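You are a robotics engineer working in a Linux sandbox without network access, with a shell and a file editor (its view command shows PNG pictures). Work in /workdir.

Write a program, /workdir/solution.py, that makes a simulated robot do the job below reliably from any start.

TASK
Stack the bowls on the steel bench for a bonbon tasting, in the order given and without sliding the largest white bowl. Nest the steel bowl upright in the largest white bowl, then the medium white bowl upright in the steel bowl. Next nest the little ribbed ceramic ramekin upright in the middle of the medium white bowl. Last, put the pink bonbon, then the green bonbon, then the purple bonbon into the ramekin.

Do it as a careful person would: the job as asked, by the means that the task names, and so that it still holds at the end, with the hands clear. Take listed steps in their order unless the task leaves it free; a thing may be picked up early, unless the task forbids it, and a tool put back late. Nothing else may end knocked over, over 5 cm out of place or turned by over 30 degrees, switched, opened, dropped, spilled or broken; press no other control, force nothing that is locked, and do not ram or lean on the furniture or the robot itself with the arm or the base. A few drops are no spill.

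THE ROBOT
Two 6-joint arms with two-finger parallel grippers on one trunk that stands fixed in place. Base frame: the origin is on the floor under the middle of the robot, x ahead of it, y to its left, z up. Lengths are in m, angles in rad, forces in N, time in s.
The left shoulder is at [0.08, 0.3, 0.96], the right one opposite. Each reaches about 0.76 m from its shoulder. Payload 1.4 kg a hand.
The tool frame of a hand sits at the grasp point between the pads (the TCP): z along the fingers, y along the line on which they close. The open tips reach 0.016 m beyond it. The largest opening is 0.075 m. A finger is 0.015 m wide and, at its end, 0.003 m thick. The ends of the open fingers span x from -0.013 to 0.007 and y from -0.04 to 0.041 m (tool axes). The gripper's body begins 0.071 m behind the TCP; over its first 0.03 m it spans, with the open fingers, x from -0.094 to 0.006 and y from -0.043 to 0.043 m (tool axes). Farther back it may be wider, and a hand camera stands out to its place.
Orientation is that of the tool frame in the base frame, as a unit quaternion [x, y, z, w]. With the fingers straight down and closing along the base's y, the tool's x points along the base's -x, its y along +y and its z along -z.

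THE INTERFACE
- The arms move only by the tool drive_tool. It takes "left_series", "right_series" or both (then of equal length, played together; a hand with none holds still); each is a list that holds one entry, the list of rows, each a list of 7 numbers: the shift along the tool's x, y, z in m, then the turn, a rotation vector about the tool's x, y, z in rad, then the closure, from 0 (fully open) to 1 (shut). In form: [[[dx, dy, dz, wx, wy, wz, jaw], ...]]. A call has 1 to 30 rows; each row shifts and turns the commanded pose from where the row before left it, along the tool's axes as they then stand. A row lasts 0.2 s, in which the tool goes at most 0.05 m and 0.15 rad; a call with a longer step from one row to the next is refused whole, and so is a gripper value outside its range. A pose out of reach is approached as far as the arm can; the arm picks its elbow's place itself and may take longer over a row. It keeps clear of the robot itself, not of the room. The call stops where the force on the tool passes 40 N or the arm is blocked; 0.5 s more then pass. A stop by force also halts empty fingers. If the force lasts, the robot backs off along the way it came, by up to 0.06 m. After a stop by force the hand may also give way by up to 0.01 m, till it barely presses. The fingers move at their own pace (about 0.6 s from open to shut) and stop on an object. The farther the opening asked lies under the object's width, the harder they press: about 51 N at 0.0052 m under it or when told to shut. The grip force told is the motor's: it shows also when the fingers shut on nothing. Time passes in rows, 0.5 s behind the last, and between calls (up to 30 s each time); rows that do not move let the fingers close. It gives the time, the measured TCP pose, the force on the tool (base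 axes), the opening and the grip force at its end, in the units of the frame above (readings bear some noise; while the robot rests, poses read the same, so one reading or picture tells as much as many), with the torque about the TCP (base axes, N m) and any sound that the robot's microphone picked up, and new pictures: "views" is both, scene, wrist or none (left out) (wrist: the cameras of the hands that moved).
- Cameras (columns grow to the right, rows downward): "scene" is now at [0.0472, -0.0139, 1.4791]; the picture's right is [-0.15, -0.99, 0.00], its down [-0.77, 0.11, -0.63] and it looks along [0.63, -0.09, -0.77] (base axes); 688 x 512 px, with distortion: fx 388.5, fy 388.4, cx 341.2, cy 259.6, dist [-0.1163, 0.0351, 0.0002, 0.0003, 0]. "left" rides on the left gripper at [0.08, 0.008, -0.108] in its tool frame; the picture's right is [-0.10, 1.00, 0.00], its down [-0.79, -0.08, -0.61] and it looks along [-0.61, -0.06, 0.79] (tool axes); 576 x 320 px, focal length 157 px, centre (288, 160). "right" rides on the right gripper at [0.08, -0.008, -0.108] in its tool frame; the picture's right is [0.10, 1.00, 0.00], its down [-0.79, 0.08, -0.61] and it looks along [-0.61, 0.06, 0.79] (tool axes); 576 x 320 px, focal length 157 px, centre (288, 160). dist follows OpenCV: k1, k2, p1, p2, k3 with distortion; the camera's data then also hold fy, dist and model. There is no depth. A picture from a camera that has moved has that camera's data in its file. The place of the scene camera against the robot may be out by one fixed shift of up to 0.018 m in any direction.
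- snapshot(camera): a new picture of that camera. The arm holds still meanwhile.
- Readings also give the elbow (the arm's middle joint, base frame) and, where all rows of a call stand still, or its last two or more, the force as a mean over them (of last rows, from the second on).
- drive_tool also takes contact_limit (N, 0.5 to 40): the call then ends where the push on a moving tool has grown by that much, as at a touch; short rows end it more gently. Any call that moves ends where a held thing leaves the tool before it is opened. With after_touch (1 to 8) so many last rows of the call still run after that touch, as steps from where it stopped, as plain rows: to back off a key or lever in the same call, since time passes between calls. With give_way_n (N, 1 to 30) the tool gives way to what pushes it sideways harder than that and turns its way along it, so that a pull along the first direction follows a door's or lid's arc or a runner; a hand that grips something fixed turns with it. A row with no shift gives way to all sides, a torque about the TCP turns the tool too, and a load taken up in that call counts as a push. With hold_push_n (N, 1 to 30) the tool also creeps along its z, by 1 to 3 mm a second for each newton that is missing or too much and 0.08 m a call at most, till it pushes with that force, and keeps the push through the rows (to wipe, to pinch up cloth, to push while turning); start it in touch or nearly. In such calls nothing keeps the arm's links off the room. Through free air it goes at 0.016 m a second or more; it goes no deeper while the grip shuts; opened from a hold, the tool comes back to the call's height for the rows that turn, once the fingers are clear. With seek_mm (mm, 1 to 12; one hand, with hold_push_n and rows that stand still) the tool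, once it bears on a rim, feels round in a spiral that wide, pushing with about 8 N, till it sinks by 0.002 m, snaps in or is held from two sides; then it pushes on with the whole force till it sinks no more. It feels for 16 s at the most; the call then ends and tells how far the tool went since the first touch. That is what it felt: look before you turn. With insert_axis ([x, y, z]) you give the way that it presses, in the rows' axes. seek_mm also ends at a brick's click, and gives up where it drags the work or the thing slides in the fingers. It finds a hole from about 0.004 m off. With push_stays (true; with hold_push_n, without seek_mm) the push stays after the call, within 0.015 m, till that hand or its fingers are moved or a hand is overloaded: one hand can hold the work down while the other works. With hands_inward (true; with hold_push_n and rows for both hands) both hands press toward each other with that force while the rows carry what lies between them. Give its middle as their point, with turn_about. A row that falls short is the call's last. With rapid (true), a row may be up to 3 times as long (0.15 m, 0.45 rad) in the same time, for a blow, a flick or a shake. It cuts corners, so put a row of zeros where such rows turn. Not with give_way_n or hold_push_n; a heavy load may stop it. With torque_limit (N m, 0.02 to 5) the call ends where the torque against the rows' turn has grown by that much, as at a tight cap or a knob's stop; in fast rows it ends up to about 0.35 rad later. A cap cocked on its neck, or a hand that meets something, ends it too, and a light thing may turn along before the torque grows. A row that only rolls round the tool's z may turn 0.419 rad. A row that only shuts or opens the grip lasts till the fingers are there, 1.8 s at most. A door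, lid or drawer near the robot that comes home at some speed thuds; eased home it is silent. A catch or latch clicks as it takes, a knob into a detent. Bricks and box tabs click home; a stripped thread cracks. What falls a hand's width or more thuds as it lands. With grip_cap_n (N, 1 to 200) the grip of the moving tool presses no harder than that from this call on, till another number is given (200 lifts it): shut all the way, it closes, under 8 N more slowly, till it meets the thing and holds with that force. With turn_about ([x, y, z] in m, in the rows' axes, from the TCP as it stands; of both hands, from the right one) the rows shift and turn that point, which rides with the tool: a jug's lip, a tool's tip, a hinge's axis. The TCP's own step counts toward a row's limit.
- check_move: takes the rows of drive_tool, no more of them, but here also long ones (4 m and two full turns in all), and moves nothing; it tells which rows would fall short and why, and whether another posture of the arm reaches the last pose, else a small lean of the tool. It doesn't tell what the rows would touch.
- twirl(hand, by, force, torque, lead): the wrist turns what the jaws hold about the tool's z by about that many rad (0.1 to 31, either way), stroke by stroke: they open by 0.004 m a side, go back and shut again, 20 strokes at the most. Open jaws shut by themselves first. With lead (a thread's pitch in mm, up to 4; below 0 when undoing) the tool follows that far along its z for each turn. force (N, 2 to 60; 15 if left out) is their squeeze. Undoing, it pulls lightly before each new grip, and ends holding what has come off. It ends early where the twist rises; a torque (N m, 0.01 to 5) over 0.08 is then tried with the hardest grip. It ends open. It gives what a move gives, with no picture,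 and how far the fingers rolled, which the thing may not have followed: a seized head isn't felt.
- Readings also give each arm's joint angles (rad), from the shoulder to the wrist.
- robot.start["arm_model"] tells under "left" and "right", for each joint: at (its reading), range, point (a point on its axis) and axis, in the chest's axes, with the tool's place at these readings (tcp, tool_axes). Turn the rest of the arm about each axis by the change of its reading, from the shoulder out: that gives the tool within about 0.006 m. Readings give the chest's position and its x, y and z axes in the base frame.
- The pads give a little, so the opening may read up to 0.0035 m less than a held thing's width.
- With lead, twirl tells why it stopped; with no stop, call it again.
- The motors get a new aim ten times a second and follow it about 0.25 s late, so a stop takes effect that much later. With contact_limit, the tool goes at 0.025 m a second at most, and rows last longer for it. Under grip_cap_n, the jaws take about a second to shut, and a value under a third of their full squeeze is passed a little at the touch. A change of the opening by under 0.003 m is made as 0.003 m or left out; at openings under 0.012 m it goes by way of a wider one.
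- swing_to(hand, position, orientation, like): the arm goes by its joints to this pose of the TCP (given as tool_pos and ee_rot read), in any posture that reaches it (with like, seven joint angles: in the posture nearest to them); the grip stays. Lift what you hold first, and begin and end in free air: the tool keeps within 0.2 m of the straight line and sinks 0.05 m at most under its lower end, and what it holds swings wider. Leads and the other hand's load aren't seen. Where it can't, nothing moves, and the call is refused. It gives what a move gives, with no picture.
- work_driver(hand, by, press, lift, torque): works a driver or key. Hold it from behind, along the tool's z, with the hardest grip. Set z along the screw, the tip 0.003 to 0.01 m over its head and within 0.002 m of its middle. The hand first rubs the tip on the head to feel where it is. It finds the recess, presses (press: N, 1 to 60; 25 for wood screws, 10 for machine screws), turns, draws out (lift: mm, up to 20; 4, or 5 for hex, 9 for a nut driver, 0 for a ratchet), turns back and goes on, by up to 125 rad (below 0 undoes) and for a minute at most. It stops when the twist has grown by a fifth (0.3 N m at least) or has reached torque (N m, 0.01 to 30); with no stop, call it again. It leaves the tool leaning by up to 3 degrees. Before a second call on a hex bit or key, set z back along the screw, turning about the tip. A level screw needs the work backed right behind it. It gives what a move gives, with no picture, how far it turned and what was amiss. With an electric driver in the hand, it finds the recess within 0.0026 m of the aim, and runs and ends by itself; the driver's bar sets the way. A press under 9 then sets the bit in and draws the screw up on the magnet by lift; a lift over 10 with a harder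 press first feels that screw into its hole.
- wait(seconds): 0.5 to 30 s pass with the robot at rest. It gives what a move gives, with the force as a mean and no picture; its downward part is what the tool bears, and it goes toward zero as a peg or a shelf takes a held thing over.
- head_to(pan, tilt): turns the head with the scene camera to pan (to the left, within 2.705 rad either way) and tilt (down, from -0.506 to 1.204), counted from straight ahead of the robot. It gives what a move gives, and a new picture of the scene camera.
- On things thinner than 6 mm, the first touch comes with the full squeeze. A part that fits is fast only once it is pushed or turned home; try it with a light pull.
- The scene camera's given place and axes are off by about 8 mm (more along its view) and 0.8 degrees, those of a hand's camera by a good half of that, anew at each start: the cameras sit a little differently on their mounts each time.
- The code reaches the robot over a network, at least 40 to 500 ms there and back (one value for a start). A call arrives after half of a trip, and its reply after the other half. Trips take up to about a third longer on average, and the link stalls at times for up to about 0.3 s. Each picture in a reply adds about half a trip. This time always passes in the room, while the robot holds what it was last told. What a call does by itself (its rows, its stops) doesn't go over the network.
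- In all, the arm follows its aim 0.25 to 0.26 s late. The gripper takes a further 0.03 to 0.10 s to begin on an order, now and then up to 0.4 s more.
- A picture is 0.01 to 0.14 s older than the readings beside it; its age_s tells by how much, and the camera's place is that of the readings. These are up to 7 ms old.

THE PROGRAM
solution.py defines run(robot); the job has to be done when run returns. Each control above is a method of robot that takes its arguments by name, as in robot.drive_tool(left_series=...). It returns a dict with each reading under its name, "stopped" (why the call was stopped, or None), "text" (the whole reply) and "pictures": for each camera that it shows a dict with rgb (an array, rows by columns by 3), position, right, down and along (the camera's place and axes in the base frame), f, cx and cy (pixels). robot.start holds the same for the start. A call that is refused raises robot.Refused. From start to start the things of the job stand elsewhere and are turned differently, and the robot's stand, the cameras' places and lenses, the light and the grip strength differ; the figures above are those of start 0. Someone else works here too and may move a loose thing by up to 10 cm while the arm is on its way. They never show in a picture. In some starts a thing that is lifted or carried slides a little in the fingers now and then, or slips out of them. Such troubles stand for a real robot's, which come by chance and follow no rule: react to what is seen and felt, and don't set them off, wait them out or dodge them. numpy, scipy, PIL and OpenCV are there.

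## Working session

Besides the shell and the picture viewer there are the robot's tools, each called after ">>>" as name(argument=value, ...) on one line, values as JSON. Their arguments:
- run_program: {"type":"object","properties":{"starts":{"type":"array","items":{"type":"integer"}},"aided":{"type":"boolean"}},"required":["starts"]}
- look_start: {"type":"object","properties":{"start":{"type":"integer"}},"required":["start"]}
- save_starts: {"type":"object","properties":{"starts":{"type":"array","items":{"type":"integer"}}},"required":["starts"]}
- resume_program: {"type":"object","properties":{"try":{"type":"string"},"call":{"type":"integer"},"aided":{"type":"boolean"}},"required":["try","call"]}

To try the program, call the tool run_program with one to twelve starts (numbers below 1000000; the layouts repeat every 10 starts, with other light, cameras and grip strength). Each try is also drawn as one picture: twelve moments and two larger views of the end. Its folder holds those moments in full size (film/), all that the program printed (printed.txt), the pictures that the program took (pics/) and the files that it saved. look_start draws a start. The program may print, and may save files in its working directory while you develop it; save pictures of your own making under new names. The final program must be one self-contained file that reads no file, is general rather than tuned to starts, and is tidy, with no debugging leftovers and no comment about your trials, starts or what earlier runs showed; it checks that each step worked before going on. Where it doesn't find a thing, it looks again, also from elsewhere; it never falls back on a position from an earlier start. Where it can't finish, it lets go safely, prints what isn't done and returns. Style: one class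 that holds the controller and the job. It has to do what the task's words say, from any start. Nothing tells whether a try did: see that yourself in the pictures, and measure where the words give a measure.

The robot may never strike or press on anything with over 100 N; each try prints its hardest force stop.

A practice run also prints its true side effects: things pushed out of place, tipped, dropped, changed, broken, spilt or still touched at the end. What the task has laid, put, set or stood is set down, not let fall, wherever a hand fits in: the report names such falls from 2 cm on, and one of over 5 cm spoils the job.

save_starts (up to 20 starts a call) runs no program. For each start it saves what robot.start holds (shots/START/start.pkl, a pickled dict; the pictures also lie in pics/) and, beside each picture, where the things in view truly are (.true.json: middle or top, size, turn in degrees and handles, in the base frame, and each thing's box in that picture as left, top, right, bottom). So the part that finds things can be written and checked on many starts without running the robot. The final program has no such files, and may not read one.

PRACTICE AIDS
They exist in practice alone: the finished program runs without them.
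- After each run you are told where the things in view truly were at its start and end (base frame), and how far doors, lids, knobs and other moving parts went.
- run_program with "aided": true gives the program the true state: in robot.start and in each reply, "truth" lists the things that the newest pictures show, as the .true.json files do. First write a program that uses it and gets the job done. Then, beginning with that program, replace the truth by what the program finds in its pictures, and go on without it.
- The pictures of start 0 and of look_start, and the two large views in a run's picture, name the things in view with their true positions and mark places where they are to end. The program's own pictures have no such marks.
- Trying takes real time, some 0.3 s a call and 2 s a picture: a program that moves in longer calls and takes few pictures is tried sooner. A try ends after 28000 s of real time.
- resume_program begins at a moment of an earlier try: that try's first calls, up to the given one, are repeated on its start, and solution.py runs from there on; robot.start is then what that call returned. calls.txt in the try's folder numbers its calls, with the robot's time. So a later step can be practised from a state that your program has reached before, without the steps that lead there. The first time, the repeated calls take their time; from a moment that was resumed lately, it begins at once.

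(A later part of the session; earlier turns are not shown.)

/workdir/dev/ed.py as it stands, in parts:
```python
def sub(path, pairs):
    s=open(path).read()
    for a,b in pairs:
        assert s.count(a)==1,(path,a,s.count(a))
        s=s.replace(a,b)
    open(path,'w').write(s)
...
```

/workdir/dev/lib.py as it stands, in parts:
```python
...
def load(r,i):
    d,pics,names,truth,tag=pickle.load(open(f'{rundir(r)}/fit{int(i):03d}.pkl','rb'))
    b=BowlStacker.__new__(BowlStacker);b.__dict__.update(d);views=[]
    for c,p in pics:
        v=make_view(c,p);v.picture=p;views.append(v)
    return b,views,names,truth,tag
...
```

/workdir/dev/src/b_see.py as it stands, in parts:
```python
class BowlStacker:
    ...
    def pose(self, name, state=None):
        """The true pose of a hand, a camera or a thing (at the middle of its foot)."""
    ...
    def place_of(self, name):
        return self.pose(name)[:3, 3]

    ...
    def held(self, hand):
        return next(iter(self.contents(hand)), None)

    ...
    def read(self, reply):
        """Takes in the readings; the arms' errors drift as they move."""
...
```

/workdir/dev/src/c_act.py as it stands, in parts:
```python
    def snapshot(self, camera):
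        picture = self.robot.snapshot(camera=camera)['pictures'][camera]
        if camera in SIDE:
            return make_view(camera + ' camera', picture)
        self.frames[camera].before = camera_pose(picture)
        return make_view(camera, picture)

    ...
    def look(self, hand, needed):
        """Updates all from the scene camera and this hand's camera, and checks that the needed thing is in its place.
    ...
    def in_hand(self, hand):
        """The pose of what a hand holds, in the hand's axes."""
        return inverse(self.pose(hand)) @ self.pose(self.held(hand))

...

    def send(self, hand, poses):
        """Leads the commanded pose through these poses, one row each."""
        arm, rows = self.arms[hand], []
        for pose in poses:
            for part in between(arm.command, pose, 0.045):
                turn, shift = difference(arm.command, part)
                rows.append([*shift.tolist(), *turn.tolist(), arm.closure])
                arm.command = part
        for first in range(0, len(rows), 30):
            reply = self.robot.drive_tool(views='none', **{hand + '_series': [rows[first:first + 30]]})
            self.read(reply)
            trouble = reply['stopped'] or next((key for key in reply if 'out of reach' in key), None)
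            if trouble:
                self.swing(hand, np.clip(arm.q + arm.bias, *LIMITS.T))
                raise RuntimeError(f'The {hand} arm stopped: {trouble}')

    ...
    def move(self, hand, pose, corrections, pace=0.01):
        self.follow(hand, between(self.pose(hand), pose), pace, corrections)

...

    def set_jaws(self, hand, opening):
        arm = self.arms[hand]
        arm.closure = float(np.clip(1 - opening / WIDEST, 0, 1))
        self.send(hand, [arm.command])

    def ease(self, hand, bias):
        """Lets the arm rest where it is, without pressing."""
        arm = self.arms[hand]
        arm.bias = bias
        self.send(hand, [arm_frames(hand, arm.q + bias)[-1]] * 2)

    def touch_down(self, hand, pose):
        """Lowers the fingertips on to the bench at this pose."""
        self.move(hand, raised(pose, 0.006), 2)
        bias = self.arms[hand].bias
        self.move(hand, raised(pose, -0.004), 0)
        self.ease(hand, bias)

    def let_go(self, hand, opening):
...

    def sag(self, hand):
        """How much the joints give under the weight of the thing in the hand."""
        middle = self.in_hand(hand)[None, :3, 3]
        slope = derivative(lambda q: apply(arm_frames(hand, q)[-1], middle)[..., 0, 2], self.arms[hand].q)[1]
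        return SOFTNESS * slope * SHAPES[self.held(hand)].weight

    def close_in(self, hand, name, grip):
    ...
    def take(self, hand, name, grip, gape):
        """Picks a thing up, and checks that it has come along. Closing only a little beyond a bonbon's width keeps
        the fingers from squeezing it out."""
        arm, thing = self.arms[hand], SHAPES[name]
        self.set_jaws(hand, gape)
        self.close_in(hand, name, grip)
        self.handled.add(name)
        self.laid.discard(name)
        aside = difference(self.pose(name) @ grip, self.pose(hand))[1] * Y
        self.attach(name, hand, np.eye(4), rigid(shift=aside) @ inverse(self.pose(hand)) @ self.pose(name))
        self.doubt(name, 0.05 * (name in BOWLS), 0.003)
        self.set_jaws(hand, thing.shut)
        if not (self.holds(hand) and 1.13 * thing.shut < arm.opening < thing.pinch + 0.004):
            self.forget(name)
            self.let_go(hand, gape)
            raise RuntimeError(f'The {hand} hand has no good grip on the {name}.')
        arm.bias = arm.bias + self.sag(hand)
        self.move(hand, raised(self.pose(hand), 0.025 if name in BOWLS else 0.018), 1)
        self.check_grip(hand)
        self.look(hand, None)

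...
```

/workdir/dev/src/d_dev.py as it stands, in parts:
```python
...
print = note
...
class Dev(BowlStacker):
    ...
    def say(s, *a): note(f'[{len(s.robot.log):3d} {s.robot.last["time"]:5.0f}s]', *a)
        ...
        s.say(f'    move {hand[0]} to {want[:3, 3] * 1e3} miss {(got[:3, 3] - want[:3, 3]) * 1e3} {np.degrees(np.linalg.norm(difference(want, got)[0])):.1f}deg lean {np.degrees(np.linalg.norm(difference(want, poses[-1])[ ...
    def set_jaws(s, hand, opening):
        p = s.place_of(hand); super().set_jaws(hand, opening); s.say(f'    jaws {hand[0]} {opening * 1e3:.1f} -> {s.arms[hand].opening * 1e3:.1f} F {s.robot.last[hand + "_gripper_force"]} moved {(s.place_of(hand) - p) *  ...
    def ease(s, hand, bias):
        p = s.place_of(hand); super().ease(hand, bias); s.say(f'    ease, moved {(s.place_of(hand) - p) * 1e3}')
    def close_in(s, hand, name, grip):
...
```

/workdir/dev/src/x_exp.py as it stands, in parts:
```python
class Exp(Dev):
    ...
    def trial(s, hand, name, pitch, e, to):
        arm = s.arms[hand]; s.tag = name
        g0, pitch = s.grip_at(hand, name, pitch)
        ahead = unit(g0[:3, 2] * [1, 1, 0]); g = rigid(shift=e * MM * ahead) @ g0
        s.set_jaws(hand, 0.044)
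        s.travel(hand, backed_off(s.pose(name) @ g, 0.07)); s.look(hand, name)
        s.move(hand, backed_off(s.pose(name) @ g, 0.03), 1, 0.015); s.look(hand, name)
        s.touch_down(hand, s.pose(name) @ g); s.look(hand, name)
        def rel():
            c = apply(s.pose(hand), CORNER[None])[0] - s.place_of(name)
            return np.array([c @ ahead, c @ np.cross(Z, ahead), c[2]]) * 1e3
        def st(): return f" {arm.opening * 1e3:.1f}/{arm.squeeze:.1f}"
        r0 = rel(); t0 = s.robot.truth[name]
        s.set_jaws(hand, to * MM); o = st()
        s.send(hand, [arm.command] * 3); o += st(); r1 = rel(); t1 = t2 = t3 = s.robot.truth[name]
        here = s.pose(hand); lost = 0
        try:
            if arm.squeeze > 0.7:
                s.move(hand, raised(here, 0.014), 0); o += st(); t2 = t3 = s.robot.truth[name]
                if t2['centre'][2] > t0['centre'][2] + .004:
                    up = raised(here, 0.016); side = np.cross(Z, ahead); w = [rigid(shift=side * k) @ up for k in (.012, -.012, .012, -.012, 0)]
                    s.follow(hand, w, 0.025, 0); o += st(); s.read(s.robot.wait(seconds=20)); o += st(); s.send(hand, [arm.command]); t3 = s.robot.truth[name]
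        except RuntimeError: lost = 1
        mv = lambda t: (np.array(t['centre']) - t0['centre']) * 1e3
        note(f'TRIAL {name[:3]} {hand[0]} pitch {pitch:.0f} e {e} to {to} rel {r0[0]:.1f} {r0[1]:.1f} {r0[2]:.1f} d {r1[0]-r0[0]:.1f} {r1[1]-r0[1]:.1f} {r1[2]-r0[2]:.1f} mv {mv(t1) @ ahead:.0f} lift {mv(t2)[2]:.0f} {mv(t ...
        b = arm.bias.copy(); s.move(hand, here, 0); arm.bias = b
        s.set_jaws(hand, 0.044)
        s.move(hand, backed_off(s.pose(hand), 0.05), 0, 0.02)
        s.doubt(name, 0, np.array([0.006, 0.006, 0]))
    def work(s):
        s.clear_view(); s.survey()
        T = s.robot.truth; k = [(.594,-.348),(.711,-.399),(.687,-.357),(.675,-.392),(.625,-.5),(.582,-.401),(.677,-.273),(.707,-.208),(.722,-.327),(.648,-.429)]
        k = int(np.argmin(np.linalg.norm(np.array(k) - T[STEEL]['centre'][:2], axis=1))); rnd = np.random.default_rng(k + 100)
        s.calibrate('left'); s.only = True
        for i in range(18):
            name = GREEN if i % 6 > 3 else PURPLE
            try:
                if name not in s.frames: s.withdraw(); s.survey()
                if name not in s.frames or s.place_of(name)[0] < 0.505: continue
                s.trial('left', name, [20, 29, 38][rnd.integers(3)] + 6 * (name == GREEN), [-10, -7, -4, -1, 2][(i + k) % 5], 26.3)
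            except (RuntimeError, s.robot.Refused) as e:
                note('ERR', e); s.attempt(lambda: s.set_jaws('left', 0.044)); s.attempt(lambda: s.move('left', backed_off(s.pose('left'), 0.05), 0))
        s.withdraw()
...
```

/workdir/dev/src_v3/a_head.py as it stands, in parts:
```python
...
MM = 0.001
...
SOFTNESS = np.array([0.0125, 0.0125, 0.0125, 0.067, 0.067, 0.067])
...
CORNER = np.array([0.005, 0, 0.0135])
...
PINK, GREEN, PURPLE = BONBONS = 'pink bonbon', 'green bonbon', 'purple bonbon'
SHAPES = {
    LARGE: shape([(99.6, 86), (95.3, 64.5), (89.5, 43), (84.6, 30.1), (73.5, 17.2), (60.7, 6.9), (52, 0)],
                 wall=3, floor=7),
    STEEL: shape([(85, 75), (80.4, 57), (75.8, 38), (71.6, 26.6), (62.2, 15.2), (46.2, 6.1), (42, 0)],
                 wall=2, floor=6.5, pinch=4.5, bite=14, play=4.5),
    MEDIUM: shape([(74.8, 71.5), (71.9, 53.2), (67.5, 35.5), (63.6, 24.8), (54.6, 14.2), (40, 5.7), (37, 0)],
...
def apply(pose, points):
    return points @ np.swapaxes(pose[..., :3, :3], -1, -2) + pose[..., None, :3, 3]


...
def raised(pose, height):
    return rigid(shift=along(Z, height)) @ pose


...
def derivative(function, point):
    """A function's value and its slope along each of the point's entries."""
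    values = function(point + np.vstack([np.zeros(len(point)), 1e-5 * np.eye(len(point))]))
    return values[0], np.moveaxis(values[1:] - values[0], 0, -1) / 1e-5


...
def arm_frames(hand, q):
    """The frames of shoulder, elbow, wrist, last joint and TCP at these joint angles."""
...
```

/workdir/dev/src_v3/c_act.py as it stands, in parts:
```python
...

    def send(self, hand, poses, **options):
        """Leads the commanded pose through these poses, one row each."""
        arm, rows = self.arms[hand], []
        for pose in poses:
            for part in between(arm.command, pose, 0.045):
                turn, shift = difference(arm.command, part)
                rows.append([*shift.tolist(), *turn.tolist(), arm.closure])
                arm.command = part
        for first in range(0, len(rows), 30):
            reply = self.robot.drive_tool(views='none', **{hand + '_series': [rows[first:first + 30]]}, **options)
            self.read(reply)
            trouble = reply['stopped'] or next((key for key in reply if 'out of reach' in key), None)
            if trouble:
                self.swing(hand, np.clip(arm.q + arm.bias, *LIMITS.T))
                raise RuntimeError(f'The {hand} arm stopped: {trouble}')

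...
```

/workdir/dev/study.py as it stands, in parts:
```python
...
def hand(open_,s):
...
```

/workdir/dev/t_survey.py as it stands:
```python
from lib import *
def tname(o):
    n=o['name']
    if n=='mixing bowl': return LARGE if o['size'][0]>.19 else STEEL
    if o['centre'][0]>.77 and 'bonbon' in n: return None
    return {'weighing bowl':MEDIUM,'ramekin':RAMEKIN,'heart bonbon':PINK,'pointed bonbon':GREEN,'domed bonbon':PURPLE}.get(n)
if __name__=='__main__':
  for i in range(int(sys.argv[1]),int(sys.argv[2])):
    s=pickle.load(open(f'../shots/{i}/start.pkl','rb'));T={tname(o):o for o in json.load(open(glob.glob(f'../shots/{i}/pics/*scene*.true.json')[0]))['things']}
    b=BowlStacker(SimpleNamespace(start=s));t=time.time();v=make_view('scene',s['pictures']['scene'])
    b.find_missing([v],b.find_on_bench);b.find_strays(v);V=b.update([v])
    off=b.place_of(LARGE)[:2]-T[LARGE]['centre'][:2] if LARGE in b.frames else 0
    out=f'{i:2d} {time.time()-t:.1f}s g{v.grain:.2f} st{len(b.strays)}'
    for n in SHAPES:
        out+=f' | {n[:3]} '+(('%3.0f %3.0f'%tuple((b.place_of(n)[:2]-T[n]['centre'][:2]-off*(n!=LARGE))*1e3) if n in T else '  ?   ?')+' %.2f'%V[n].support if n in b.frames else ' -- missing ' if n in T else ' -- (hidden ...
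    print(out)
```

```bash
cd /workdir/dev; cat > gf2.py <<'EOF'
from t_survey import *
import re,glob
# gf2.py RUN starts: closings with truth
for s in sys.argv[2:]:
    d=f'/workdir/runs/{int(sys.argv[1]):03d}_start{s}';L=pickle.load(open(d+'/log.pkl','rb'));h='left';prev=75;pt=None
    for i,(n,kw,r) in enumerate(L):
        if h+'_series' in kw:
            cl=(1-kw[h+'_series'][0][-1][6])*75
            T={tname(o):o for o in r.get('truth',[])}
            if abs(cl-prev)>1 and cl<30 or r['stopped']:
                mv={k[:3]:((np.array(T[k]['centre'])-pt[k]['centre'])*1e3).round().astype(int).tolist() for k in (GREEN,PURPLE) if k in T and k in pt and T[k]['centre']!=pt[k]['centre']}
                print(s,i+1,'rows',len(kw[h+'_series'][0]),'dt %.2f'%(r['time']-pr['time']),'cl %.1f'%cl,'o',pr[h+'_opening'],r[h+'_opening'],'F',r[h+'_gripper_force'],'STOP' if r['stopped'] else '',mv,[ (k[:3],x) for k in T if k for x in T[k] if x not in('name','centre','size','yaw','tilt','box','bbox')])
            prev=cl;pt=T
        if h+'_opening' in r: pr=r
EOF
python gf2.py 15 22 23 29 | cut -c1-140
```

```text
22 24 rows 1 dt 2.10 cl 26.3 o 0.0439 0.0264 F 1.4  {'pur': [2, -2, 1]} [('ste', 'foot_top_z'), ('lar', 'foot_top_z'), ('med', 'foot_top_z')
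22 46 rows 1 dt 2.30 cl 26.3 o 0.0442 0.0271 F 2.7  {'pur': [-1, -1, 1]} [('ste', 'foot_top_z'), ('lar', 'foot_top_z'), ('med', 'foot_top_z'
22 69 rows 1 dt 2.30 cl 26.3 o 0.0439 0.0261 F 0.3  {} [('ste', 'foot_top_z'), ('lar', 'foot_top_z'), ('med', 'foot_top_z'), ('ram', 'foot_t
22 87 rows 1 dt 2.40 cl 26.3 o 0.0439 0.0261 F 0.1  {} [('ste', 'foot_top_z'), ('lar', 'foot_top_z'), ('med', 'foot_top_z'), ('ram', 'foot_t
22 105 rows 1 dt 2.40 cl 26.3 o 0.0439 0.0267 F 3.7  {} [('ste', 'foot_top_z'), ('lar', 'foot_top_z'), ('med', 'foot_top_z'), ('ram', 'foot_
22 126 rows 1 dt 3.30 cl 26.3 o 0.0436 0.0261 F 0.0 STOP {'gre': [1, 0, 0]} [('ste', 'foot_top_z'), ('lar', 'foot_top_z'), ('med', 'foot_top
22 142 rows 1 dt 2.30 cl 26.3 o 0.0442 0.0261 F 0.3  {'pur': [-1, -2, 0]} [('ste', 'foot_top_z'), ('lar', 'foot_top_z'), ('med', 'foot_top_z
22 161 rows 1 dt 2.30 cl 26.3 o 0.0442 0.0261 F 0.1  {} [('ste', 'foot_top_z'), ('lar', 'foot_top_z'), ('med', 'foot_top_z'), ('pin', 'foot_
22 180 rows 1 dt 2.50 cl 26.3 o 0.0442 0.0261 F 0.0  {} [('ste', 'foot_top_z'), ('lar', 'foot_top_z'), ('med', 'foot_top_z'), ('pin', 'foot_
22 199 rows 1 dt 2.30 cl 26.3 o 0.0442 0.0264 F 1.8  {'pur': [1, -1, 1]} [('ste', 'foot_top_z'), ('lar', 'foot_top_z'), ('med', 'foot_top_z'
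22 220 rows 1 dt 2.40 cl 26.3 o 0.0446 0.0264 F 0.2  {} [('ste', 'foot_top_z'), ('lar', 'foot_top_z'), ('med', 'foot_top_z'), ('ram', 'foot_
22 240 rows 1 dt 2.40 cl 26.3 o 0.0446 0.0264 F 0.1  {} [('ste', 'foot_top_z'), ('lar', 'foot_top_z'), ('med', 'foot_top_z'), ('ram', 'foot_
22 258 rows 1 dt 2.50 cl 26.3 o 0.0446 0.0267 F 8.2  {'pur': [0, 0, 1]} [('ste', 'foot_top_z'), ('lar', 'foot_top_z'), ('med', 'foot_top_z')
22 280 rows 1 dt 2.30 cl 26.3 o 0.0436 0.0267 F 0.0  {} [('ste', 'foot_top_z'), ('lar', 'foot_top_z'), ('med', 'foot_top_z'), ('ram', 'foot_
22 297 rows 1 dt 2.40 cl 26.3 o 0.0436 0.0257 F 5.8 STOP {'pur': [-2, -1, 1]} [('ste', 'foot_top_z'), ('lar', 'foot_top_z'), ('med', 'foot_t
22 315 rows 1 dt 2.30 cl 26.3 o 0.0442 0.0264 F 1.4  {'pur': [1, -1, 1]} [('ste', 'foot_top_z'), ('lar', 'foot_top_z'), ('med', 'foot_top_z'
22 334 rows 1 dt 2.40 cl 26.3 o 0.0442 0.0264 F 0.0  {'gre': [0, 1, 0]} [('ste', 'foot_top_z'), ('lar', 'foot_top_z'), ('med', 'foot_top_z')
22 352 rows 1 dt 2.30 cl 26.3 o 0.0442 0.0264 F 0.1  {} [('ste', 'foot_top_z'), ('lar', 'foot_top_z'), ('med', 'foot_top_z'), ('ram', 'foot_
23 25 rows 1 dt 1.70 cl 26.3 o 0.044 0.0272 F 5.7  {'pur': [-6, 0, 3]} [('ste', 'foot_top_z'), ('lar', 'foot_top_z'), ('med', 'foot_top_z'),
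23 49 rows 1 dt 1.70 cl 26.3 o 0.0436 0.0268 F 1.4  {'pur': [48, -19, -811]} [('ste', 'foot_top_z'), ('lar', 'foot_top_z'), ('med', 'foot_to
23 95 rows 1 dt 2.50 cl 26.3 o 0.0444 0.026 F 0.0 STOP {'gre': [1, 1, 0]} [('ste', 'foot_top_z'), ('lar', 'foot_top_z'), ('med', 'foot_top_z
23 113 rows 1 dt 1.70 cl 26.3 o 0.044 0.026 F 0.1  {'gre': [1, 1, 0]} [('ste', 'foot_top_z'), ('lar', 'foot_top_z'), ('med', 'foot_top_z'), 
23 209 rows 1 dt 1.60 cl 26.3 o 0.044 0.026 F 0.3  {} [('ste', 'foot_top_z'), ('lar', 'foot_top_z'), ('med', 'foot_top_z'), ('ram', 'foot_to
23 229 rows 1 dt 1.70 cl 26.3 o 0.044 0.026 F 0.1  {} [('ste', 'foot_top_z'), ('lar', 'foot_top_z'), ('med', 'foot_top_z'), ('ram', 'foot_to
23 327 rows 1 dt 1.70 cl 26.3 o 0.044 0.0264 F 0.0  {} [('ste', 'foot_top_z'), ('lar', 'foot_top_z'), ('med', 'foot_top_z'), ('ram', 'foot_t
23 345 rows 1 dt 1.70 cl 26.3 o 0.044 0.026 F 0.1  {'gre': [-2, -2, 0]} [('ste', 'foot_top_z'), ('lar', 'foot_top_z'), ('med', 'foot_top_z')
29 26 rows 1 dt 2.10 cl 26.3 o 0.044 0.0267 F 3.8  {'pur': [-2, 0, 2]} [('ste', 'foot_top_z'), ('lar', 'foot_top_z'), ('med', 'foot_top_z'),
29 49 rows 1 dt 2.20 cl 26.3 o 0.0437 0.026 F 0.7  {'pur': [0, 0, 1]} [('ste', 'foot_top_z'), ('lar', 'foot_top_z'), ('med', 'foot_top_z'), 
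29 69 rows 1 dt 2.10 cl 26.3 o 0.0437 0.026 F 1.0  {'pur': [1, -2, 1]} [('ste', 'foot_top_z'), ('lar', 'foot_top_z'), ('med', 'foot_top_z'),
29 92 rows 1 dt 2.20 cl 26.3 o 0.044 0.026 F 0.0  {'pur': [-1, -3, 0]} [('ste', 'foot_top_z'), ('lar', 'foot_top_z'), ('med', 'foot_top_z'),
29 109 rows 1 dt 2.30 cl 26.3 o 0.044 0.027 F 4.0  {'gre': [2, 2, 1]} [('ste', 'foot_top_z'), ('lar', 'foot_top_z'), ('med', 'foot_top_z'), 
29 131 rows 1 dt 2.20 cl 26.3 o 0.044 0.0265 F 3.1  {} [('ste', 'foot_top_z'), ('lar', 'foot_top_z'), ('med', 'foot_top_z'), ('ram', 'foot_t
29 136 rows 1 dt 1.20 cl 26.3 o 0.0265 0.0265 F 2.7 STOP {'gre': [1, 1, 0]} [('ste', 'foot_top_z'), ('lar', 'foot_top_z'), ('med', 'foot_top
29 154 rows 1 dt 6.70 cl 26.3 o 0.0445 0.0267 F 1.2  {'pur': [0, -2, 1]} [('ste', 'foot_top_z'), ('lar', 'foot_top_z'), ('med', 'foot_top_z'
29 175 rows 1 dt 2.20 cl 26.3 o 0.0437 0.0267 F 0.2  {} [('ste', 'foot_top_z'), ('lar', 'foot_top_z'), ('med', 'foot_top_z'), ('pin', 'foot_
29 192 rows 1 dt 2.70 cl 26.3 o 0.0437 0.0267 F 0.1 STOP {'pur': [0, -1, 0]} [('ste', 'foot_top_z'), ('lar', 'foot_top_z'), ('med', 'foot_to
29 209 rows 1 dt 2.10 cl 26.3 o 0.0437 0.0267 F 0.0  {'pur': [1, 0, 0]} [('ste', 'foot_top_z'), ('lar', 'foot_top_z'), ('med', 'foot_top_z')
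29 227 rows 1 dt 2.20 cl 26.3 o 0.0437 0.0267 F 0.0  {'gre': [0, 3, 0]} [('ste', 'foot_top_z'), ('lar', 'foot_top_z'), ('med', 'foot_top_z')
29 245 rows 1 dt 2.30 cl 26.3 o 0.0437 0.021 F 21.9 STOP {'gre': [1, 2, 1]} [('ste', 'foot_top_z'), ('lar', 'foot_top_z'), ('med', 'foot_top
29 264 rows 1 dt 2.20 cl 26.3 o 0.0445 0.0265 F 0.5  {'pur': [-1, 0, 0]} [('ste', 'foot_top_z'), ('lar', 'foot_top_z'), ('med', 'foot_top_z'
29 282 rows 1 dt 2.10 cl 26.3 o 0.0445 0.0265 F 0.0  {'pur': [-1, -1, 0]} [('ste', 'foot_top_z'), ('lar', 'foot_top_z'), ('med', 'foot_top_z
29 300 rows 1 dt 3.00 cl 26.3 o 0.0445 0.0272 F 0.1  {'pur': [-1, -1, 0]} [('ste', 'foot_top_z'), ('lar', 'foot_top_z'), ('med', 'foot_top_z
29 319 rows 1 dt 2.10 cl 26.3 o 0.0442 0.0265 F 0.0  {'pur': [-3, -1, 0]} [('ste', 'foot_top_z'), ('lar', 'foot_top_z'), ('med', 'foot_top_z
29 337 rows 1 dt 2.20 cl 26.3 o 0.0442 0.0262 F 0.0  {'gre': [1, 1, 0]} [('ste', 'foot_top_z'), ('lar', 'foot_top_z'), ('med', 'foot_top_z')
29 356 rows 1 dt 2.10 cl 26.3 o 0.0442 0.0262 F 0.1  {} [('ste', 'foot_top_z'), ('lar', 'foot_top_z'), ('med', 'foot_top_z'), ('ram', 'foot_
```

```bash
cd /workdir/dev; cat > ../solution.py <<'EOF'
import numpy as np
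def run(robot):
    f = open('dev.txt', 'w')
    def go(rows, **kw):
        r = robot.drive_tool(left_series=[rows], views='none', **kw); return r
    c = lambda mm: 1 - mm / 75
    s = [1]
    def mv(mm):
        s[0] = -s[0]; return [0.001 * s[0], 0, 0, 0, 0, 0, c(mm)]
    def still(mm): return [0, 0, 0, 0, 0, 0, c(mm)]
    def rd(r): return f"{r['left_opening'] * 1e3:.1f}"
    go([[0, 0, -0.04, 0, 0, 0, 0]])
    for a in 75, 68, 61, 54, 47, 40, 35, 32, 29.5:
        out = f'step {a}:'
        for extra in 0, 1, 2, 3, 5:
            r0 = go([still(a)])
            r = go([mv(26.3) for _ in range(1 + extra)]); r2 = robot.wait(seconds=0.5); r3 = robot.wait(seconds=1)
            out += f" | +{extra} dt {r['time'] - r0['time']:.1f} {rd(r0)}>{rd(r)} {rd(r2)} {rd(r3)}"
        r0 = go([still(a)]); r = go([still(26.3)]); r2 = robot.wait(seconds=0.5)
        out += f" | still dt {r['time'] - r0['time']:.1f} {rd(r)} {rd(r2)}"
        print(out, file=f)
    for st in 1, 2, 3.1, 5:
        out = f'ramp {st}:'
        for extra in 0, 0, 1, 2, 3:
            r0 = go([still(44)])
            r = go([mv(x) for x in np.arange(26.3, 43.9, st)[::-1]] + [mv(26.3) for _ in range(extra)]); r2 = robot.wait(seconds=0.5); r3 = robot.wait(seconds=1)
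            out += f" | +{extra} dt {r['time'] - r0['time']:.1f} {rd(r0)}>{rd(r)} {rd(r2)} {rd(r3)}"
        print(out, file=f)
    for cap in 3, 6:
        out = f'cap {cap}:'
        for extra in 0, 1, 2, 3, 4, 5, 6, 8:
            r0 = go([still(44)], grip_cap_n=200)
            r = go([mv(23) for _ in range(1 + extra)], grip_cap_n=cap); r2 = robot.wait(seconds=0.5); r3 = robot.wait(seconds=1)
            out += f" | +{extra} dt {r['time'] - r0['time']:.1f} {rd(r0)}>{rd(r)} {rd(r2)} {rd(r3)}"
        print(out, file=f)
    print(r['text'], file=f)
    print(robot.snapshot(camera='left').keys(), file=f)
    f.close()
EOF
```

```text
(no output)
```

>>> run_program(starts=[29], aided=true)

```text
start 29: the program ran to its end; ended at 518 s after 353 calls; force stops 0; side effects: none; picture: runs/016_start29/film.png
truly, at the start (base frame, m): mixing bowl middle [0.648, -0.429, 0.938], turned -72.0 degrees; mixing bowl middle [0.64, -0.11, 0.943], turned 0.0 degrees; weighing bowl middle [0.64, 0.11, 0.935], turned 0.0 degrees; ramekin middle [0.567, 0.324, 0.923], turned 75.0 degrees; heart bonbon middle [0.524, -0.238, 0.907], turned 177.0 degrees; pointed bonbon middle [0.634, 0.218, 0.912], turned -79.0 degrees; domed bonbon middle [0.517, 0.081, 0.909], turned -146.0 degrees; round bonbon middle [0.6, 0.43, 0.91], turned 0.0 degrees; domed bonbon middle [0.829, 0.335, 0.913], turned -100.0 degrees; domed bonbon middle [0.828, 0.397, 0.913], turned -105.0 degrees
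truly, at the end (base frame, m): mixing bowl middle [0.648, -0.429, 0.938], turned -72.0 degrees; mixing bowl middle [0.64, -0.11, 0.943], turned 0.0 degrees; weighing bowl middle [0.64, 0.11, 0.935], turned 0.0 degrees; ramekin middle [0.567, 0.324, 0.923], turned 75.0 degrees; heart bonbon middle [0.524, -0.238, 0.907], turned 177.0 degrees; pointed bonbon middle [0.634, 0.218, 0.912], turned -79.0 degrees; domed bonbon middle [0.517, 0.081, 0.909], turned -146.0 degrees; round bonbon middle [0.6, 0.43, 0.91], turned 0.0 degrees; domed bonbon middle [0.829, 0.335, 0.913], turned -100.0 degrees; domed bonbon middle [0.828, 0.397, 0.913], turned -105.0 degrees
```

```bash
cd /workdir/runs; cat 016_start29/dev.txt | cut -c1-330 | grep -v "^truth" | head -50
```

```text
step 75: | +0 dt 1.4 75.0>26.5 26.5 26.5 | +1 dt 1.2 75.0>26.0 26.0 26.0 | +2 dt 1.3 75.0>26.0 26.0 26.0 | +3 dt 1.5 74.7>26.0 26.0 26.0 | +5 dt 1.9 75.0>26.2 26.2 26.2 | still dt 1.3 26.5 26.5
step 68: | +0 dt 1.5 68.0>26.0 26.0 26.0 | +1 dt 1.1 67.5>26.2 26.2 26.2 | +2 dt 1.3 68.0>26.0 26.0 26.0 | +3 dt 1.5 67.8>26.0 26.0 26.0 | +5 dt 1.9 67.8>26.0 26.0 26.0 | still dt 1.1 26.5 26.5
step 61: | +0 dt 0.9 61.5>26.5 26.5 26.5 | +1 dt 1.1 61.5>26.5 26.5 26.5 | +2 dt 1.4 61.5>26.5 26.5 26.5 | +3 dt 1.5 61.5>26.5 26.5 26.5 | +5 dt 2.0 61.5>26.5 26.5 26.5 | still dt 1.2 26.5 26.5
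step 54: | +0 dt 1.5 54.5>26.5 26.5 26.5 | +1 dt 1.1 54.5>26.5 26.5 26.5 | +2 dt 1.4 54.5>26.5 26.5 26.5 | +3 dt 1.5 54.5>26.5 26.5 26.5 | +5 dt 1.9 54.5>26.5 26.5 26.5 | still dt 1.2 26.5 26.5
step 47: | +0 dt 0.9 47.5>26.5 26.5 26.5 | +1 dt 1.2 47.5>26.5 26.5 26.5 | +2 dt 1.3 47.5>26.5 26.5 26.5 | +3 dt 1.6 47.5>26.5 26.5 26.5 | +5 dt 1.9 47.5>26.5 26.5 26.5 | still dt 1.1 26.5 26.5
step 40: | +0 dt 1.5 40.5>26.5 26.5 26.5 | +1 dt 1.1 40.5>26.5 26.5 26.5 | +2 dt 1.3 40.5>26.5 26.5 26.5 | +3 dt 1.5 40.5>26.5 26.5 26.5 | +5 dt 1.9 40.5>26.5 26.5 26.5 | still dt 1.2 26.5 26.5
step 35: | +0 dt 0.9 35.5>26.5 26.5 26.5 | +1 dt 1.1 35.5>26.5 26.5 26.5 | +2 dt 1.4 35.5>26.5 26.5 26.5 | +3 dt 1.5 35.5>26.5 26.5 26.5 | +5 dt 2.0 35.5>26.5 26.5 26.5 | still dt 1.1 26.5 26.5
step 32: | +0 dt 1.4 32.5>26.5 26.5 26.5 | +1 dt 1.2 32.5>26.5 26.5 26.5 | +2 dt 1.3 32.5>26.5 26.5 26.5 | +3 dt 1.6 32.5>26.5 26.5 26.5 | +5 dt 1.9 32.5>26.5 26.5 26.5 | still dt 1.1 26.5 26.5
step 29.5: | +0 dt 1.4 29.5>26.5 26.5 26.5 | +1 dt 1.1 29.5>26.5 26.5 26.5 | +2 dt 1.3 29.5>26.5 26.5 26.5 | +3 dt 1.6 29.5>26.5 26.5 26.5 | +5 dt 1.9 29.5>26.5 26.5 26.5 | still dt 1.5 26.5 26.5
ramp 1: | +0 dt 4.9 44.5>26.5 26.5 26.5 | +0 dt 4.5 44.5>26.5 26.5 26.5 | +1 dt 4.6 44.5>26.5 26.5 26.5 | +2 dt 4.8 44.5>26.5 26.5 26.5 | +3 dt 5.0 44.5>26.5 26.5 26.5
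ramp 2: | +0 dt 2.5 44.5>26.5 26.5 26.5 | +0 dt 2.5 44.5>26.5 26.5 26.5 | +1 dt 2.8 44.5>26.5 26.5 26.5 | +2 dt 2.9 44.5>26.5 26.5 26.5 | +3 dt 3.2 44.5>25.5 25.5 25.5
ramp 3.1: | +0 dt 1.9 44.5>26.7 26.7 26.7 | +0 dt 2.0 43.7>26.7 26.7 26.7 | +1 dt 2.1 43.7>26.7 26.7 26.7 | +2 dt 2.3 43.7>26.7 26.7 26.7 | +3 dt 2.6 43.7>26.0 26.0 26.0
ramp 5: | +0 dt 1.5 44.0>26.0 26.0 26.0 | +0 dt 1.5 44.0>26.5 26.5 26.5 | +1 dt 1.8 43.5>26.5 26.5 26.5 | +2 dt 1.9 43.5>26.5 26.5 26.5 | +3 dt 2.2 43.5>26.5 26.5 26.5
cap 3: | +0 dt 1.5 43.5>24.5 21.5 21.5 | +1 dt 1.1 43.5>31.5 22.5 22.5 | +2 dt 1.8 43.5>23.0 23.0 23.0 | +3 dt 1.5 44.0>25.7 22.7 22.7 | +4 dt 1.8 43.7>21.7 21.7 21.7 | +5 dt 2.0 43.7>21.7 21.7 21.7 | +6 dt 2.1 43.7>21.7 21.7 21.7 | +8 dt 2.6 43.7>21.7 21.7 21.7
cap 6: | +0 dt 1.0 43.7>31.8 22.7 22.7 | +1 dt 1.1 43.7>30.7 21.7 21.7 | +2 dt 1.4 43.7>28.8 22.7 22.7 | +3 dt 1.7 43.7>22.7 22.7 22.7 | +4 dt 1.7 43.7>21.7 21.7 21.7 | +5 dt 1.9 43.7>22.7 22.7 22.7 | +6 dt 2.1 43.7>23.0 23.0 23.0 | +8 dt 2.5 44.0>22.0 22.0 22.0
time: 514.1
left_tool_pos: [0.398, 0.299, 0.9244]
left_ee_rot: [0.005, 1.0, -0.003, 0.0]
left_ft_force: [-0.6, -0.1, 0.5]
left_ft_torque: [-0.01, 0.02, 0.04]
left_opening: 0.022
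left_gripper_force: 0.1
left_joint angles: [0.002, 0.438, 0.0, 1.51, 1.194, 1.566, -0.007]
left_elbow: [0.192, 0.3001, 1.1991]
right_tool_pos: [0.3282, -0.5355, 0.8863]
right_ee_rot: [0.001, 1.0, -0.007, 0.001]
right_ft_force: [0.5, -0.2, 0.0]
right_ft_torque: [0.01, 0.01, 0.01]
right_opening: 0.075
right_gripper_force: 0.0
right_joint angles: [-0.642, 0.494, 0.0, 1.581, 1.056, 1.58, -0.641]
right_elbow: [0.1759, -0.3871, 1.193]
left joints allow a turn about the tool's z of: [2.094, -2.094]
chest position: [0.0, -0.0, 0.96]
chest axes: [[1.0, 0.0, 0.0], [0.0, 1.0, 0.0], [0.0, 0.0, 1.0]]
head pan, tilt: [-0.031, 0.648]
dict_keys(['stopped', 'text', 'taken', 'truth', 'pictures'])
```

```bash
cd /workdir/runs; ls 015_start22 | head -20; grep -B7 "TRIAL pur l pitch 20" 015_start22/dev.txt | grep -v "jaws" | cut -c1-170 | head -50
```

```text
calls.txt
dev.txt
film
film.png
log.pkl
pics
printed.txt
solution.py
[ 37    74s]     move l to [530.4  77.0 947.2] miss [-0.6  0.8  0.9] 0.1deg lean 0 calls 1 bias [  0   7 -27  15   0   1]
[ 41    78s]     move l to [532.8  74.9 923.4] miss [ 0.9  0.5 -0.9] 0.3deg lean 0 calls 2 bias [ 1 -4 -4  0 -1  1]
[ 42    79s]     move l to [532.8  74.9 913.4] miss [0.1 0.2 4.9] 0.6deg lean 0 calls 1 bias [ 1  3 -6  2 -1  1]
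[ 43    80s]     ease, moved [-0.0  0.1  0.0]
[ 48    86s]     move l to [533.3  73.8 932.6] miss [-0.3 -0.7  2.7] 0.4deg lean 0 calls 1 bias [ 1  1 -7  3 -1  1]
[ 49    88s]     move l to [533.3  73.8 934.6] miss [-3.6 -1.4 -1.9] 0.2deg lean 0 calls 1 bias [ -3  11 -30  14  -3  -1]
TRIAL pur l pitch 20 e -1 to 26.3 rel -0.1 0.7 4.2 d 0.2 -1.1 -0.0 mv -0 lift 18 15 tilt 0 0 lost 0 o 27.1/2.7 27.1/3.5 27.1/3.5 27.1/2.9 27.1/3.4
--
[131   225s]     move l to [524.1  75.9 987.0] miss [-0.6 -1.1 -0.1] 0.6deg lean 4 calls 1 bias [  1  11 -27  17   0   0]
[134   228s]     move l to [526.4  73.6 947.2] miss [-0.0 -0.7 -0.1] 0.1deg lean 0 calls 1 bias [  0   7 -20  13  -1  -1]
[137   231s]     move l to [528.9  71.7 923.4] miss [-0.3  0.2  1.0] 0.3deg lean 0 calls 1 bias [ 0  2 -9  4 -1 -1]
[138   232s]     move l to [528.9  71.7 913.4] miss [-0.7 -0.3  6.9] 0.1deg lean 0 calls 1 bias [  0   1   7 -11  -1  -2]
[139   234s]     ease, moved [ 1.0 -0.0  3.7]
TRIAL pur l pitch 20 e -1 to 26.3 rel -0.5 -0.7 9.6 d 1.1 -0.7 -0.7 mv 1 lift 0 0 tilt 0 0 lost 0 o 26.1/0.3 26.1/0.1
--
[148   244s]     move l to [526.2  74.1 987.0] miss [ -0.1  -0.3 -12.5] 1.3deg lean 4 calls 1 bias [-1 -5 -2  0 -3 -4]
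[152   248s]     move l to [527.1  70.8 947.2] miss [0.0 0.0 5.6] 0.5deg lean 0 calls 2 bias [ 1 -3  0  0 -1  1]
[156   252s]     move l to [529.3  68.4 923.3] miss [-0.5  1.2 -0.7] 0.3deg lean 0 calls 2 bias [ 3 -3 -8  6  0  3]
[157   253s]     move l to [529.3  68.4 913.3] miss [-0.1  0.4  6.3] 0.3deg lean 0 calls 1 bias [ 3 -1 -1 -2 -1  2]
[158   254s]     ease, moved [-1.2  1.1  1.6]
TRIAL pur l pitch 20 e 2 to 26.3 rel 1.3 1.4 7.0 d 1.9 0.3 4.5 mv 0 lift 0 0 tilt 0 0 lost 0 o 26.1/0.1 26.1/0.0
--
[167   264s]     move l to [515.0  80.2 987.0] miss [-1.7 -0.8  5.0] 0.3deg lean 2 calls 1 bias [ 1  3 -7  2  0  0]
[171   269s]     move l to [518.0  78.4 947.2] miss [ 1.3 -0.5  2.6] 0.3deg lean 0 calls 2 bias [ 0 -6 -7  3 -1 -2]
[175   273s]     move l to [520.8  76.4 923.4] miss [-1.0  0.4 -0.7] 0.2deg lean 0 calls 2 bias [ 0 -3  2 -3  1  0]
[176   274s]     move l to [520.8  76.4 913.4] miss [ 2.2 -1.4  6.0] 1.0deg lean 0 calls 1 bias [ 0  0  6 -2  2  0]
[177   275s]     ease, moved [ 1.0 -1.0  3.4]
TRIAL pur l pitch 20 e -10 to 26.3 rel -5.4 0.7 8.4 d -0.3 0.6 -1.3 mv 0 lift 0 0 tilt 0 0 lost 0 o 26.1/0.0 26.1/0.3
```

```bash
cd /workdir/dev; cat > /tmp/e1.py <<'EOF'
from ed import *
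sub(C,[
('''    def set_jaws(self, hand, opening):''','''    def set_jaws(self, hand, opening, **options):'''),
("self.send(hand, [arm.command])","self.send(hand, [arm.command], **options)"),
("def send(self, hand, poses):","def send(self, hand, poses, **options):"),
("[rows[first:first + 30]]})","[rows[first:first + 30]]}, **options)"),
("self.set_jaws(hand, thing.shut)","self.set_jaws(hand, thing.shut, grip_cap_n=thing.squeeze)"),
('''        """Lowers the fingertips on to the bench at this pose."""
        self.move(hand, raised(pose, 0.006), 2)
        bias = self.arms[hand].bias
        self.move(hand, raised(pose, -0.004), 0)
        self.ease(hand, bias)
''','''        """Lowers the fingertips on to the bench at this pose and leaves them pressing lightly, straight down."""
        arm = self.arms[hand]
        self.move(hand, raised(pose, 0.006), 2)
        bias = arm.bias
        self.move(hand, raised(pose, -0.005), 0)
        self.ease(hand, bias - self.sag(hand, CORNER, 2))
        arm.bias = bias
'''),
('''    def sag(self, hand):
        """How much the joints give under the weight of the thing in the hand."""
        middle = self.in_hand(hand)[None, :3, 3]
        slope = derivative(lambda q: apply(arm_frames(hand, q)[-1], middle)[..., 0, 2], self.arms[hand].q)[1]
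        return SOFTNESS * slope * SHAPES[self.held(hand)].weight
''','''    def sag(self, hand, point, weight):
        """The bias of the joints that bears this weight at a point in the hand's axes."""
        slope = derivative(lambda q: apply(arm_frames(hand, q)[-1], point[None])[..., 0, 2], self.arms[hand].q)[1]
        return SOFTNESS * slope * weight
'''),
("arm.bias + self.sag(hand)","arm.bias + self.sag(hand, self.in_hand(hand)[:3, 3], thing.weight)"),
])
sub(D,[("def set_jaws(s, hand, opening):","def set_jaws(s, hand, opening, **o):"),("super().set_jaws(hand, opening)","super().set_jaws(hand, opening, **o)"),
("s.say(f'    ease, moved {(s.place_of(hand) - p) * 1e3}')","s.say(f'    ease, moved {(s.place_of(hand) - p) * 1e3} bias {bias * 1e3}')")])
X='/workdir/dev/src/x_exp.py'
sub(X,[("s.set_jaws(hand, to * MM); o = st()","s.set_jaws(hand, to * MM, grip_cap_n=4); o = st()"),
("s.read(s.robot.wait(seconds=20))","s.read(s.robot.wait(seconds=5))"),
("[20, 29, 38][rnd.integers(3)] + 6 * (name == GREEN), [-10, -7, -4, -1, 2][(i + k) % 5], 26.3)","[23, 32, 38][rnd.integers(3)] + 6 * (name == GREEN), [-7, -5, -3, -1, 1][(i + k) % 5], 25.3)"),
("        s.touch_down(hand, s.pose(name) @ g); s.look(hand, name)\n","        s.touch_down(hand, s.pose(name) @ g); s.look(hand, name)\n"),
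("        s.set_jaws(hand, to * MM, grip_cap_n=4); o = st()\n        s.send(hand, [arm.command] * 3); o += st()","        stop = ''\n        try: s.set_jaws(hand, to * MM, grip_cap_n=4)\n        except RuntimeError: stop = ' STOP'\n        o = stop + st()\n        s.send(hand, [arm.command] * 3); o += st()"),
("s.move(hand, raised(here, 0.014), 0)","s.move(hand, raised(here, 0.012), 0)"),
("if arm.squeeze > 0.7:","if arm.squeeze > 1.5:"),
])
EOF
PYTHONPATH=. python /tmp/e1.py
cat src/a_head.py src/b_see.py src/c_act.py src/d_dev.py src/x_exp.py > ../solution.py; python -m py_compile ../solution.py; rm -rf ../__pycache__
```

```text
(no output)
```

>>> run_program(starts=[21,22,23,26,27,29], aided=true)

```text
start 21: the program ran to its end; ended at 440 s after 395 calls; force stops 0; side effects: none; picture: runs/017_start21/film.png
truly, at the start (base frame, m): mixing bowl middle [0.711, -0.399, 0.938], turned -163.0 degrees; mixing bowl middle [0.69, -0.06, 0.943], turned 0.0 degrees; weighing bowl middle [0.746, 0.182, 0.935], turned 87.0 degrees; ramekin middle [0.657, 0.369, 0.923], turned -126.0 degrees; heart bonbon middle [0.59, -0.182, 0.907], turned 0.0 degrees; pointed bonbon middle [0.566, 0.141, 0.912], turned -48.0 degrees; domed bonbon middle [0.627, 0.132, 0.909], turned 29.0 degrees; round bonbon middle [0.65, 0.48, 0.91], turned 0.0 degrees
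truly, at the end (base frame, m): mixing bowl middle [0.711, -0.399, 0.938], turned -163.0 degrees; mixing bowl middle [0.69, -0.06, 0.943], turned 0.0 degrees; weighing bowl middle [0.76, 0.259, 0.935], turned 87.0 degrees; ramekin middle [0.657, 0.369, 0.923], turned -126.0 degrees; heart bonbon middle [0.59, -0.182, 0.907], turned 0.0 degrees; pointed bonbon middle [0.559, 0.131, 0.912], turned -47.0 degrees; domed bonbon middle [0.63, 0.117, 0.909], turned 20.0 degrees; round bonbon middle [0.65, 0.48, 0.91], turned 0.0 degrees

start 22: the program ran to its end; ended at 518 s after 379 calls; force stops 0; side effects: none; picture: runs/017_start22/film.png
truly, at the start (base frame, m): mixing bowl middle [0.687, -0.357, 0.938], turned 92.0 degrees; mixing bowl middle [0.64, -0.06, 0.943], turned 0.0 degrees; weighing bowl middle [0.685, 0.137, 0.935], turned -83.0 degrees; ramekin middle [0.565, 0.283, 0.923], turned 87.0 degrees; heart bonbon middle [0.515, -0.287, 0.907], turned -93.0 degrees; pointed bonbon middle [0.516, 0.179, 0.912], turned 179.0 degrees; domed bonbon middle [0.527, 0.072, 0.909], turned 162.0 degrees; round bonbon middle [0.6, 0.48, 0.91], turned 0.0 degrees; domed bonbon middle [0.829, 0.385, 0.913], turned -100.0 degrees; open gift box middle [0.84, 0.23, 0.916], turned -90.0 degrees
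truly, at the end (base frame, m): mixing bowl middle [0.687, -0.357, 0.938], turned 92.0 degrees; mixing bowl middle [0.64, -0.06, 0.943], turned 0.0 degrees; weighing bowl middle [0.685, 0.137, 0.935], turned -83.0 degrees; ramekin middle [0.565, 0.283, 0.923], turned 87.0 degrees; heart bonbon middle [0.515, -0.287, 0.907], turned -93.0 degrees; pointed bonbon middle [0.517, 0.183, 0.912], turned 168.0 degrees; domed bonbon middle [0.521, 0.029, 0.909], turned 142.0 degrees; round bonbon middle [0.6, 0.48, 0.91], turned 0.0 degrees

start 23: the program ran to its end; ended at 426 s after 360 calls; force stops 0; side effects: bonbon pistachio broken; bonbon blackcurrant broken; picture: runs/017_start23/film.png
truly, at the start (base frame, m): mixing bowl middle [0.675, -0.392, 0.938], turned 83.0 degrees; mixing bowl middle [0.584, -0.062, 0.943], turned 102.0 degrees; weighing bowl middle [0.64, 0.16, 0.935], turned 0.0 degrees; ramekin middle [0.587, 0.397, 0.923], turned -20.0 degrees; heart bonbon middle [0.601, -0.262, 0.907], turned 163.0 degrees; pointed bonbon middle [0.599, 0.286, 0.912], turned 10.0 degrees; domed bonbon middle [0.518, 0.139, 0.909], turned 81.0 degrees; round bonbon middle [0.6, 0.48, 0.91], turned 0.0 degrees; domed bonbon middle [0.829, 0.385, 0.913], turned -100.0 degrees; open gift box middle [0.84, 0.23, 0.916], turned -90.0 degrees
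truly, at the end (base frame, m): mixing bowl middle [0.675, -0.392, 0.938], turned 83.0 degrees; mixing bowl middle [0.584, -0.062, 0.943], turned 102.0 degrees; weighing bowl middle [0.64, 0.16, 0.935], turned 0.0 degrees; ramekin middle [0.587, 0.397, 0.923], turned -20.0 degrees; heart bonbon middle [0.601, -0.262, 0.907], turned 163.0 degrees; pointed bonbon middle [0.595, 0.278, 0.912], turned 5.0 degrees; domed bonbon middle [0.509, 0.118, 0.909], turned 82.0 degrees; round bonbon middle [0.6, 0.48, 0.91], turned 0.0 degrees

start 26: the program ran to its end; ended at 96 s after 58 calls; force stops 0; side effects: none; picture: runs/017_start26/film.png
truly, at the start (base frame, m): mixing bowl middle [0.677, -0.273, 0.938], turned -109.0 degrees; mixing bowl middle [0.64, -0.01, 0.943], turned 0.0 degrees; weighing bowl middle [0.67, 0.207, 0.935], turned 66.0 degrees; ramekin middle [0.61, 0.399, 0.923], turned 179.0 degrees; heart bonbon middle [0.633, -0.135, 0.907], turned 0.0 degrees; pointed bonbon middle [0.513, 0.17, 0.912], turned 179.0 degrees; domed bonbon middle [0.525, 0.124, 0.909], turned -177.0 degrees; round bonbon middle [0.6, 0.53, 0.91], turned 0.0 degrees; open gift box middle [0.84, 0.28, 0.916], turned -90.0 degrees
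truly, at the end (base frame, m): mixing bowl middle [0.677, -0.273, 0.938], turned -109.0 degrees; mixing bowl middle [0.64, -0.01, 0.943], turned 0.0 degrees; weighing bowl middle [0.67, 0.207, 0.935], turned 66.0 degrees; ramekin middle [0.61, 0.399, 0.923], turned 179.0 degrees; heart bonbon middle [0.633, -0.135, 0.907], turned 0.0 degrees; pointed bonbon middle [0.513, 0.17, 0.912], turned 179.0 degrees; domed bonbon middle [0.52, 0.113, 0.909], turned -175.0 degrees; round bonbon middle [0.6, 0.53, 0.91], turned 0.0 degrees

start 27: the program ran to its end; ended at 620 s after 404 calls; force stops 0; side effects: none; picture: runs/017_start27/film.png
truly, at the start (base frame, m): mixing bowl middle [0.707, -0.208, 0.938], turned -89.0 degrees; mixing bowl middle [0.69, -0.01, 0.943], turned 0.0 degrees; weighing bowl middle [0.722, 0.205, 0.935], turned -177.0 degrees; ramekin middle [0.74, 0.437, 0.923], turned -65.0 degrees; heart bonbon middle [0.575, -0.195, 0.907], turned 100.0 degrees; pointed bonbon middle [0.588, 0.367, 0.912], turned 32.0 degrees; domed bonbon middle [0.565, 0.123, 0.909], turned -16.0 degrees; round bonbon middle [0.65, 0.53, 0.91], turned 0.0 degrees
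truly, at the end (base frame, m): mixing bowl middle [0.707, -0.208, 0.938], turned -89.0 degrees; mixing bowl middle [0.69, -0.01, 0.943], turned 0.0 degrees; weighing bowl middle [0.722, 0.205, 0.935], turned -177.0 degrees; ramekin middle [0.74, 0.437, 0.923], turned -65.0 degrees; heart bonbon middle [0.575, -0.195, 0.907], turned 100.0 degrees; pointed bonbon middle [0.583, 0.357, 0.912], turned 29.0 degrees; domed bonbon middle [0.559, 0.098, 0.909], turned -41.0 degrees; round bonbon middle [0.65, 0.53, 0.91], turned 0.0 degrees

start 29: the program ran to its end; ended at 540 s after 396 calls; force stops 0; side effects: none; picture: runs/017_start29/film.png
truly, at the start (base frame, m): mixing bowl middle [0.648, -0.429, 0.938], turned -72.0 degrees; mixing bowl middle [0.64, -0.11, 0.943], turned 0.0 degrees; weighing bowl middle [0.64, 0.11, 0.935], turned 0.0 degrees; ramekin middle [0.567, 0.324, 0.923], turned 75.0 degrees; heart bonbon middle [0.524, -0.238, 0.907], turned 177.0 degrees; pointed bonbon middle [0.634, 0.218, 0.912], turned -79.0 degrees; domed bonbon middle [0.517, 0.081, 0.909], turned -146.0 degrees; round bonbon middle [0.6, 0.43, 0.91], turned 0.0 degrees; domed bonbon middle [0.829, 0.335, 0.913], turned -100.0 degrees; domed bonbon middle [0.828, 0.397, 0.913], turned -105.0 degrees
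truly, at the end (base frame, m): mixing bowl middle [0.648, -0.429, 0.938], turned -72.0 degrees; mixing bowl middle [0.64, -0.11, 0.943], turned 0.0 degrees; weighing bowl middle [0.64, 0.11, 0.935], turned 0.0 degrees; ramekin middle [0.567, 0.324, 0.923], turned 75.0 degrees; heart bonbon middle [0.524, -0.238, 0.907], turned 177.0 degrees; pointed bonbon middle [0.633, 0.231, 0.912], turned -58.0 degrees; domed bonbon middle [0.53, 0.033, 0.909], turned -163.0 degrees; round bonbon middle [0.6, 0.43, 0.91], turned 0.0 degrees
```

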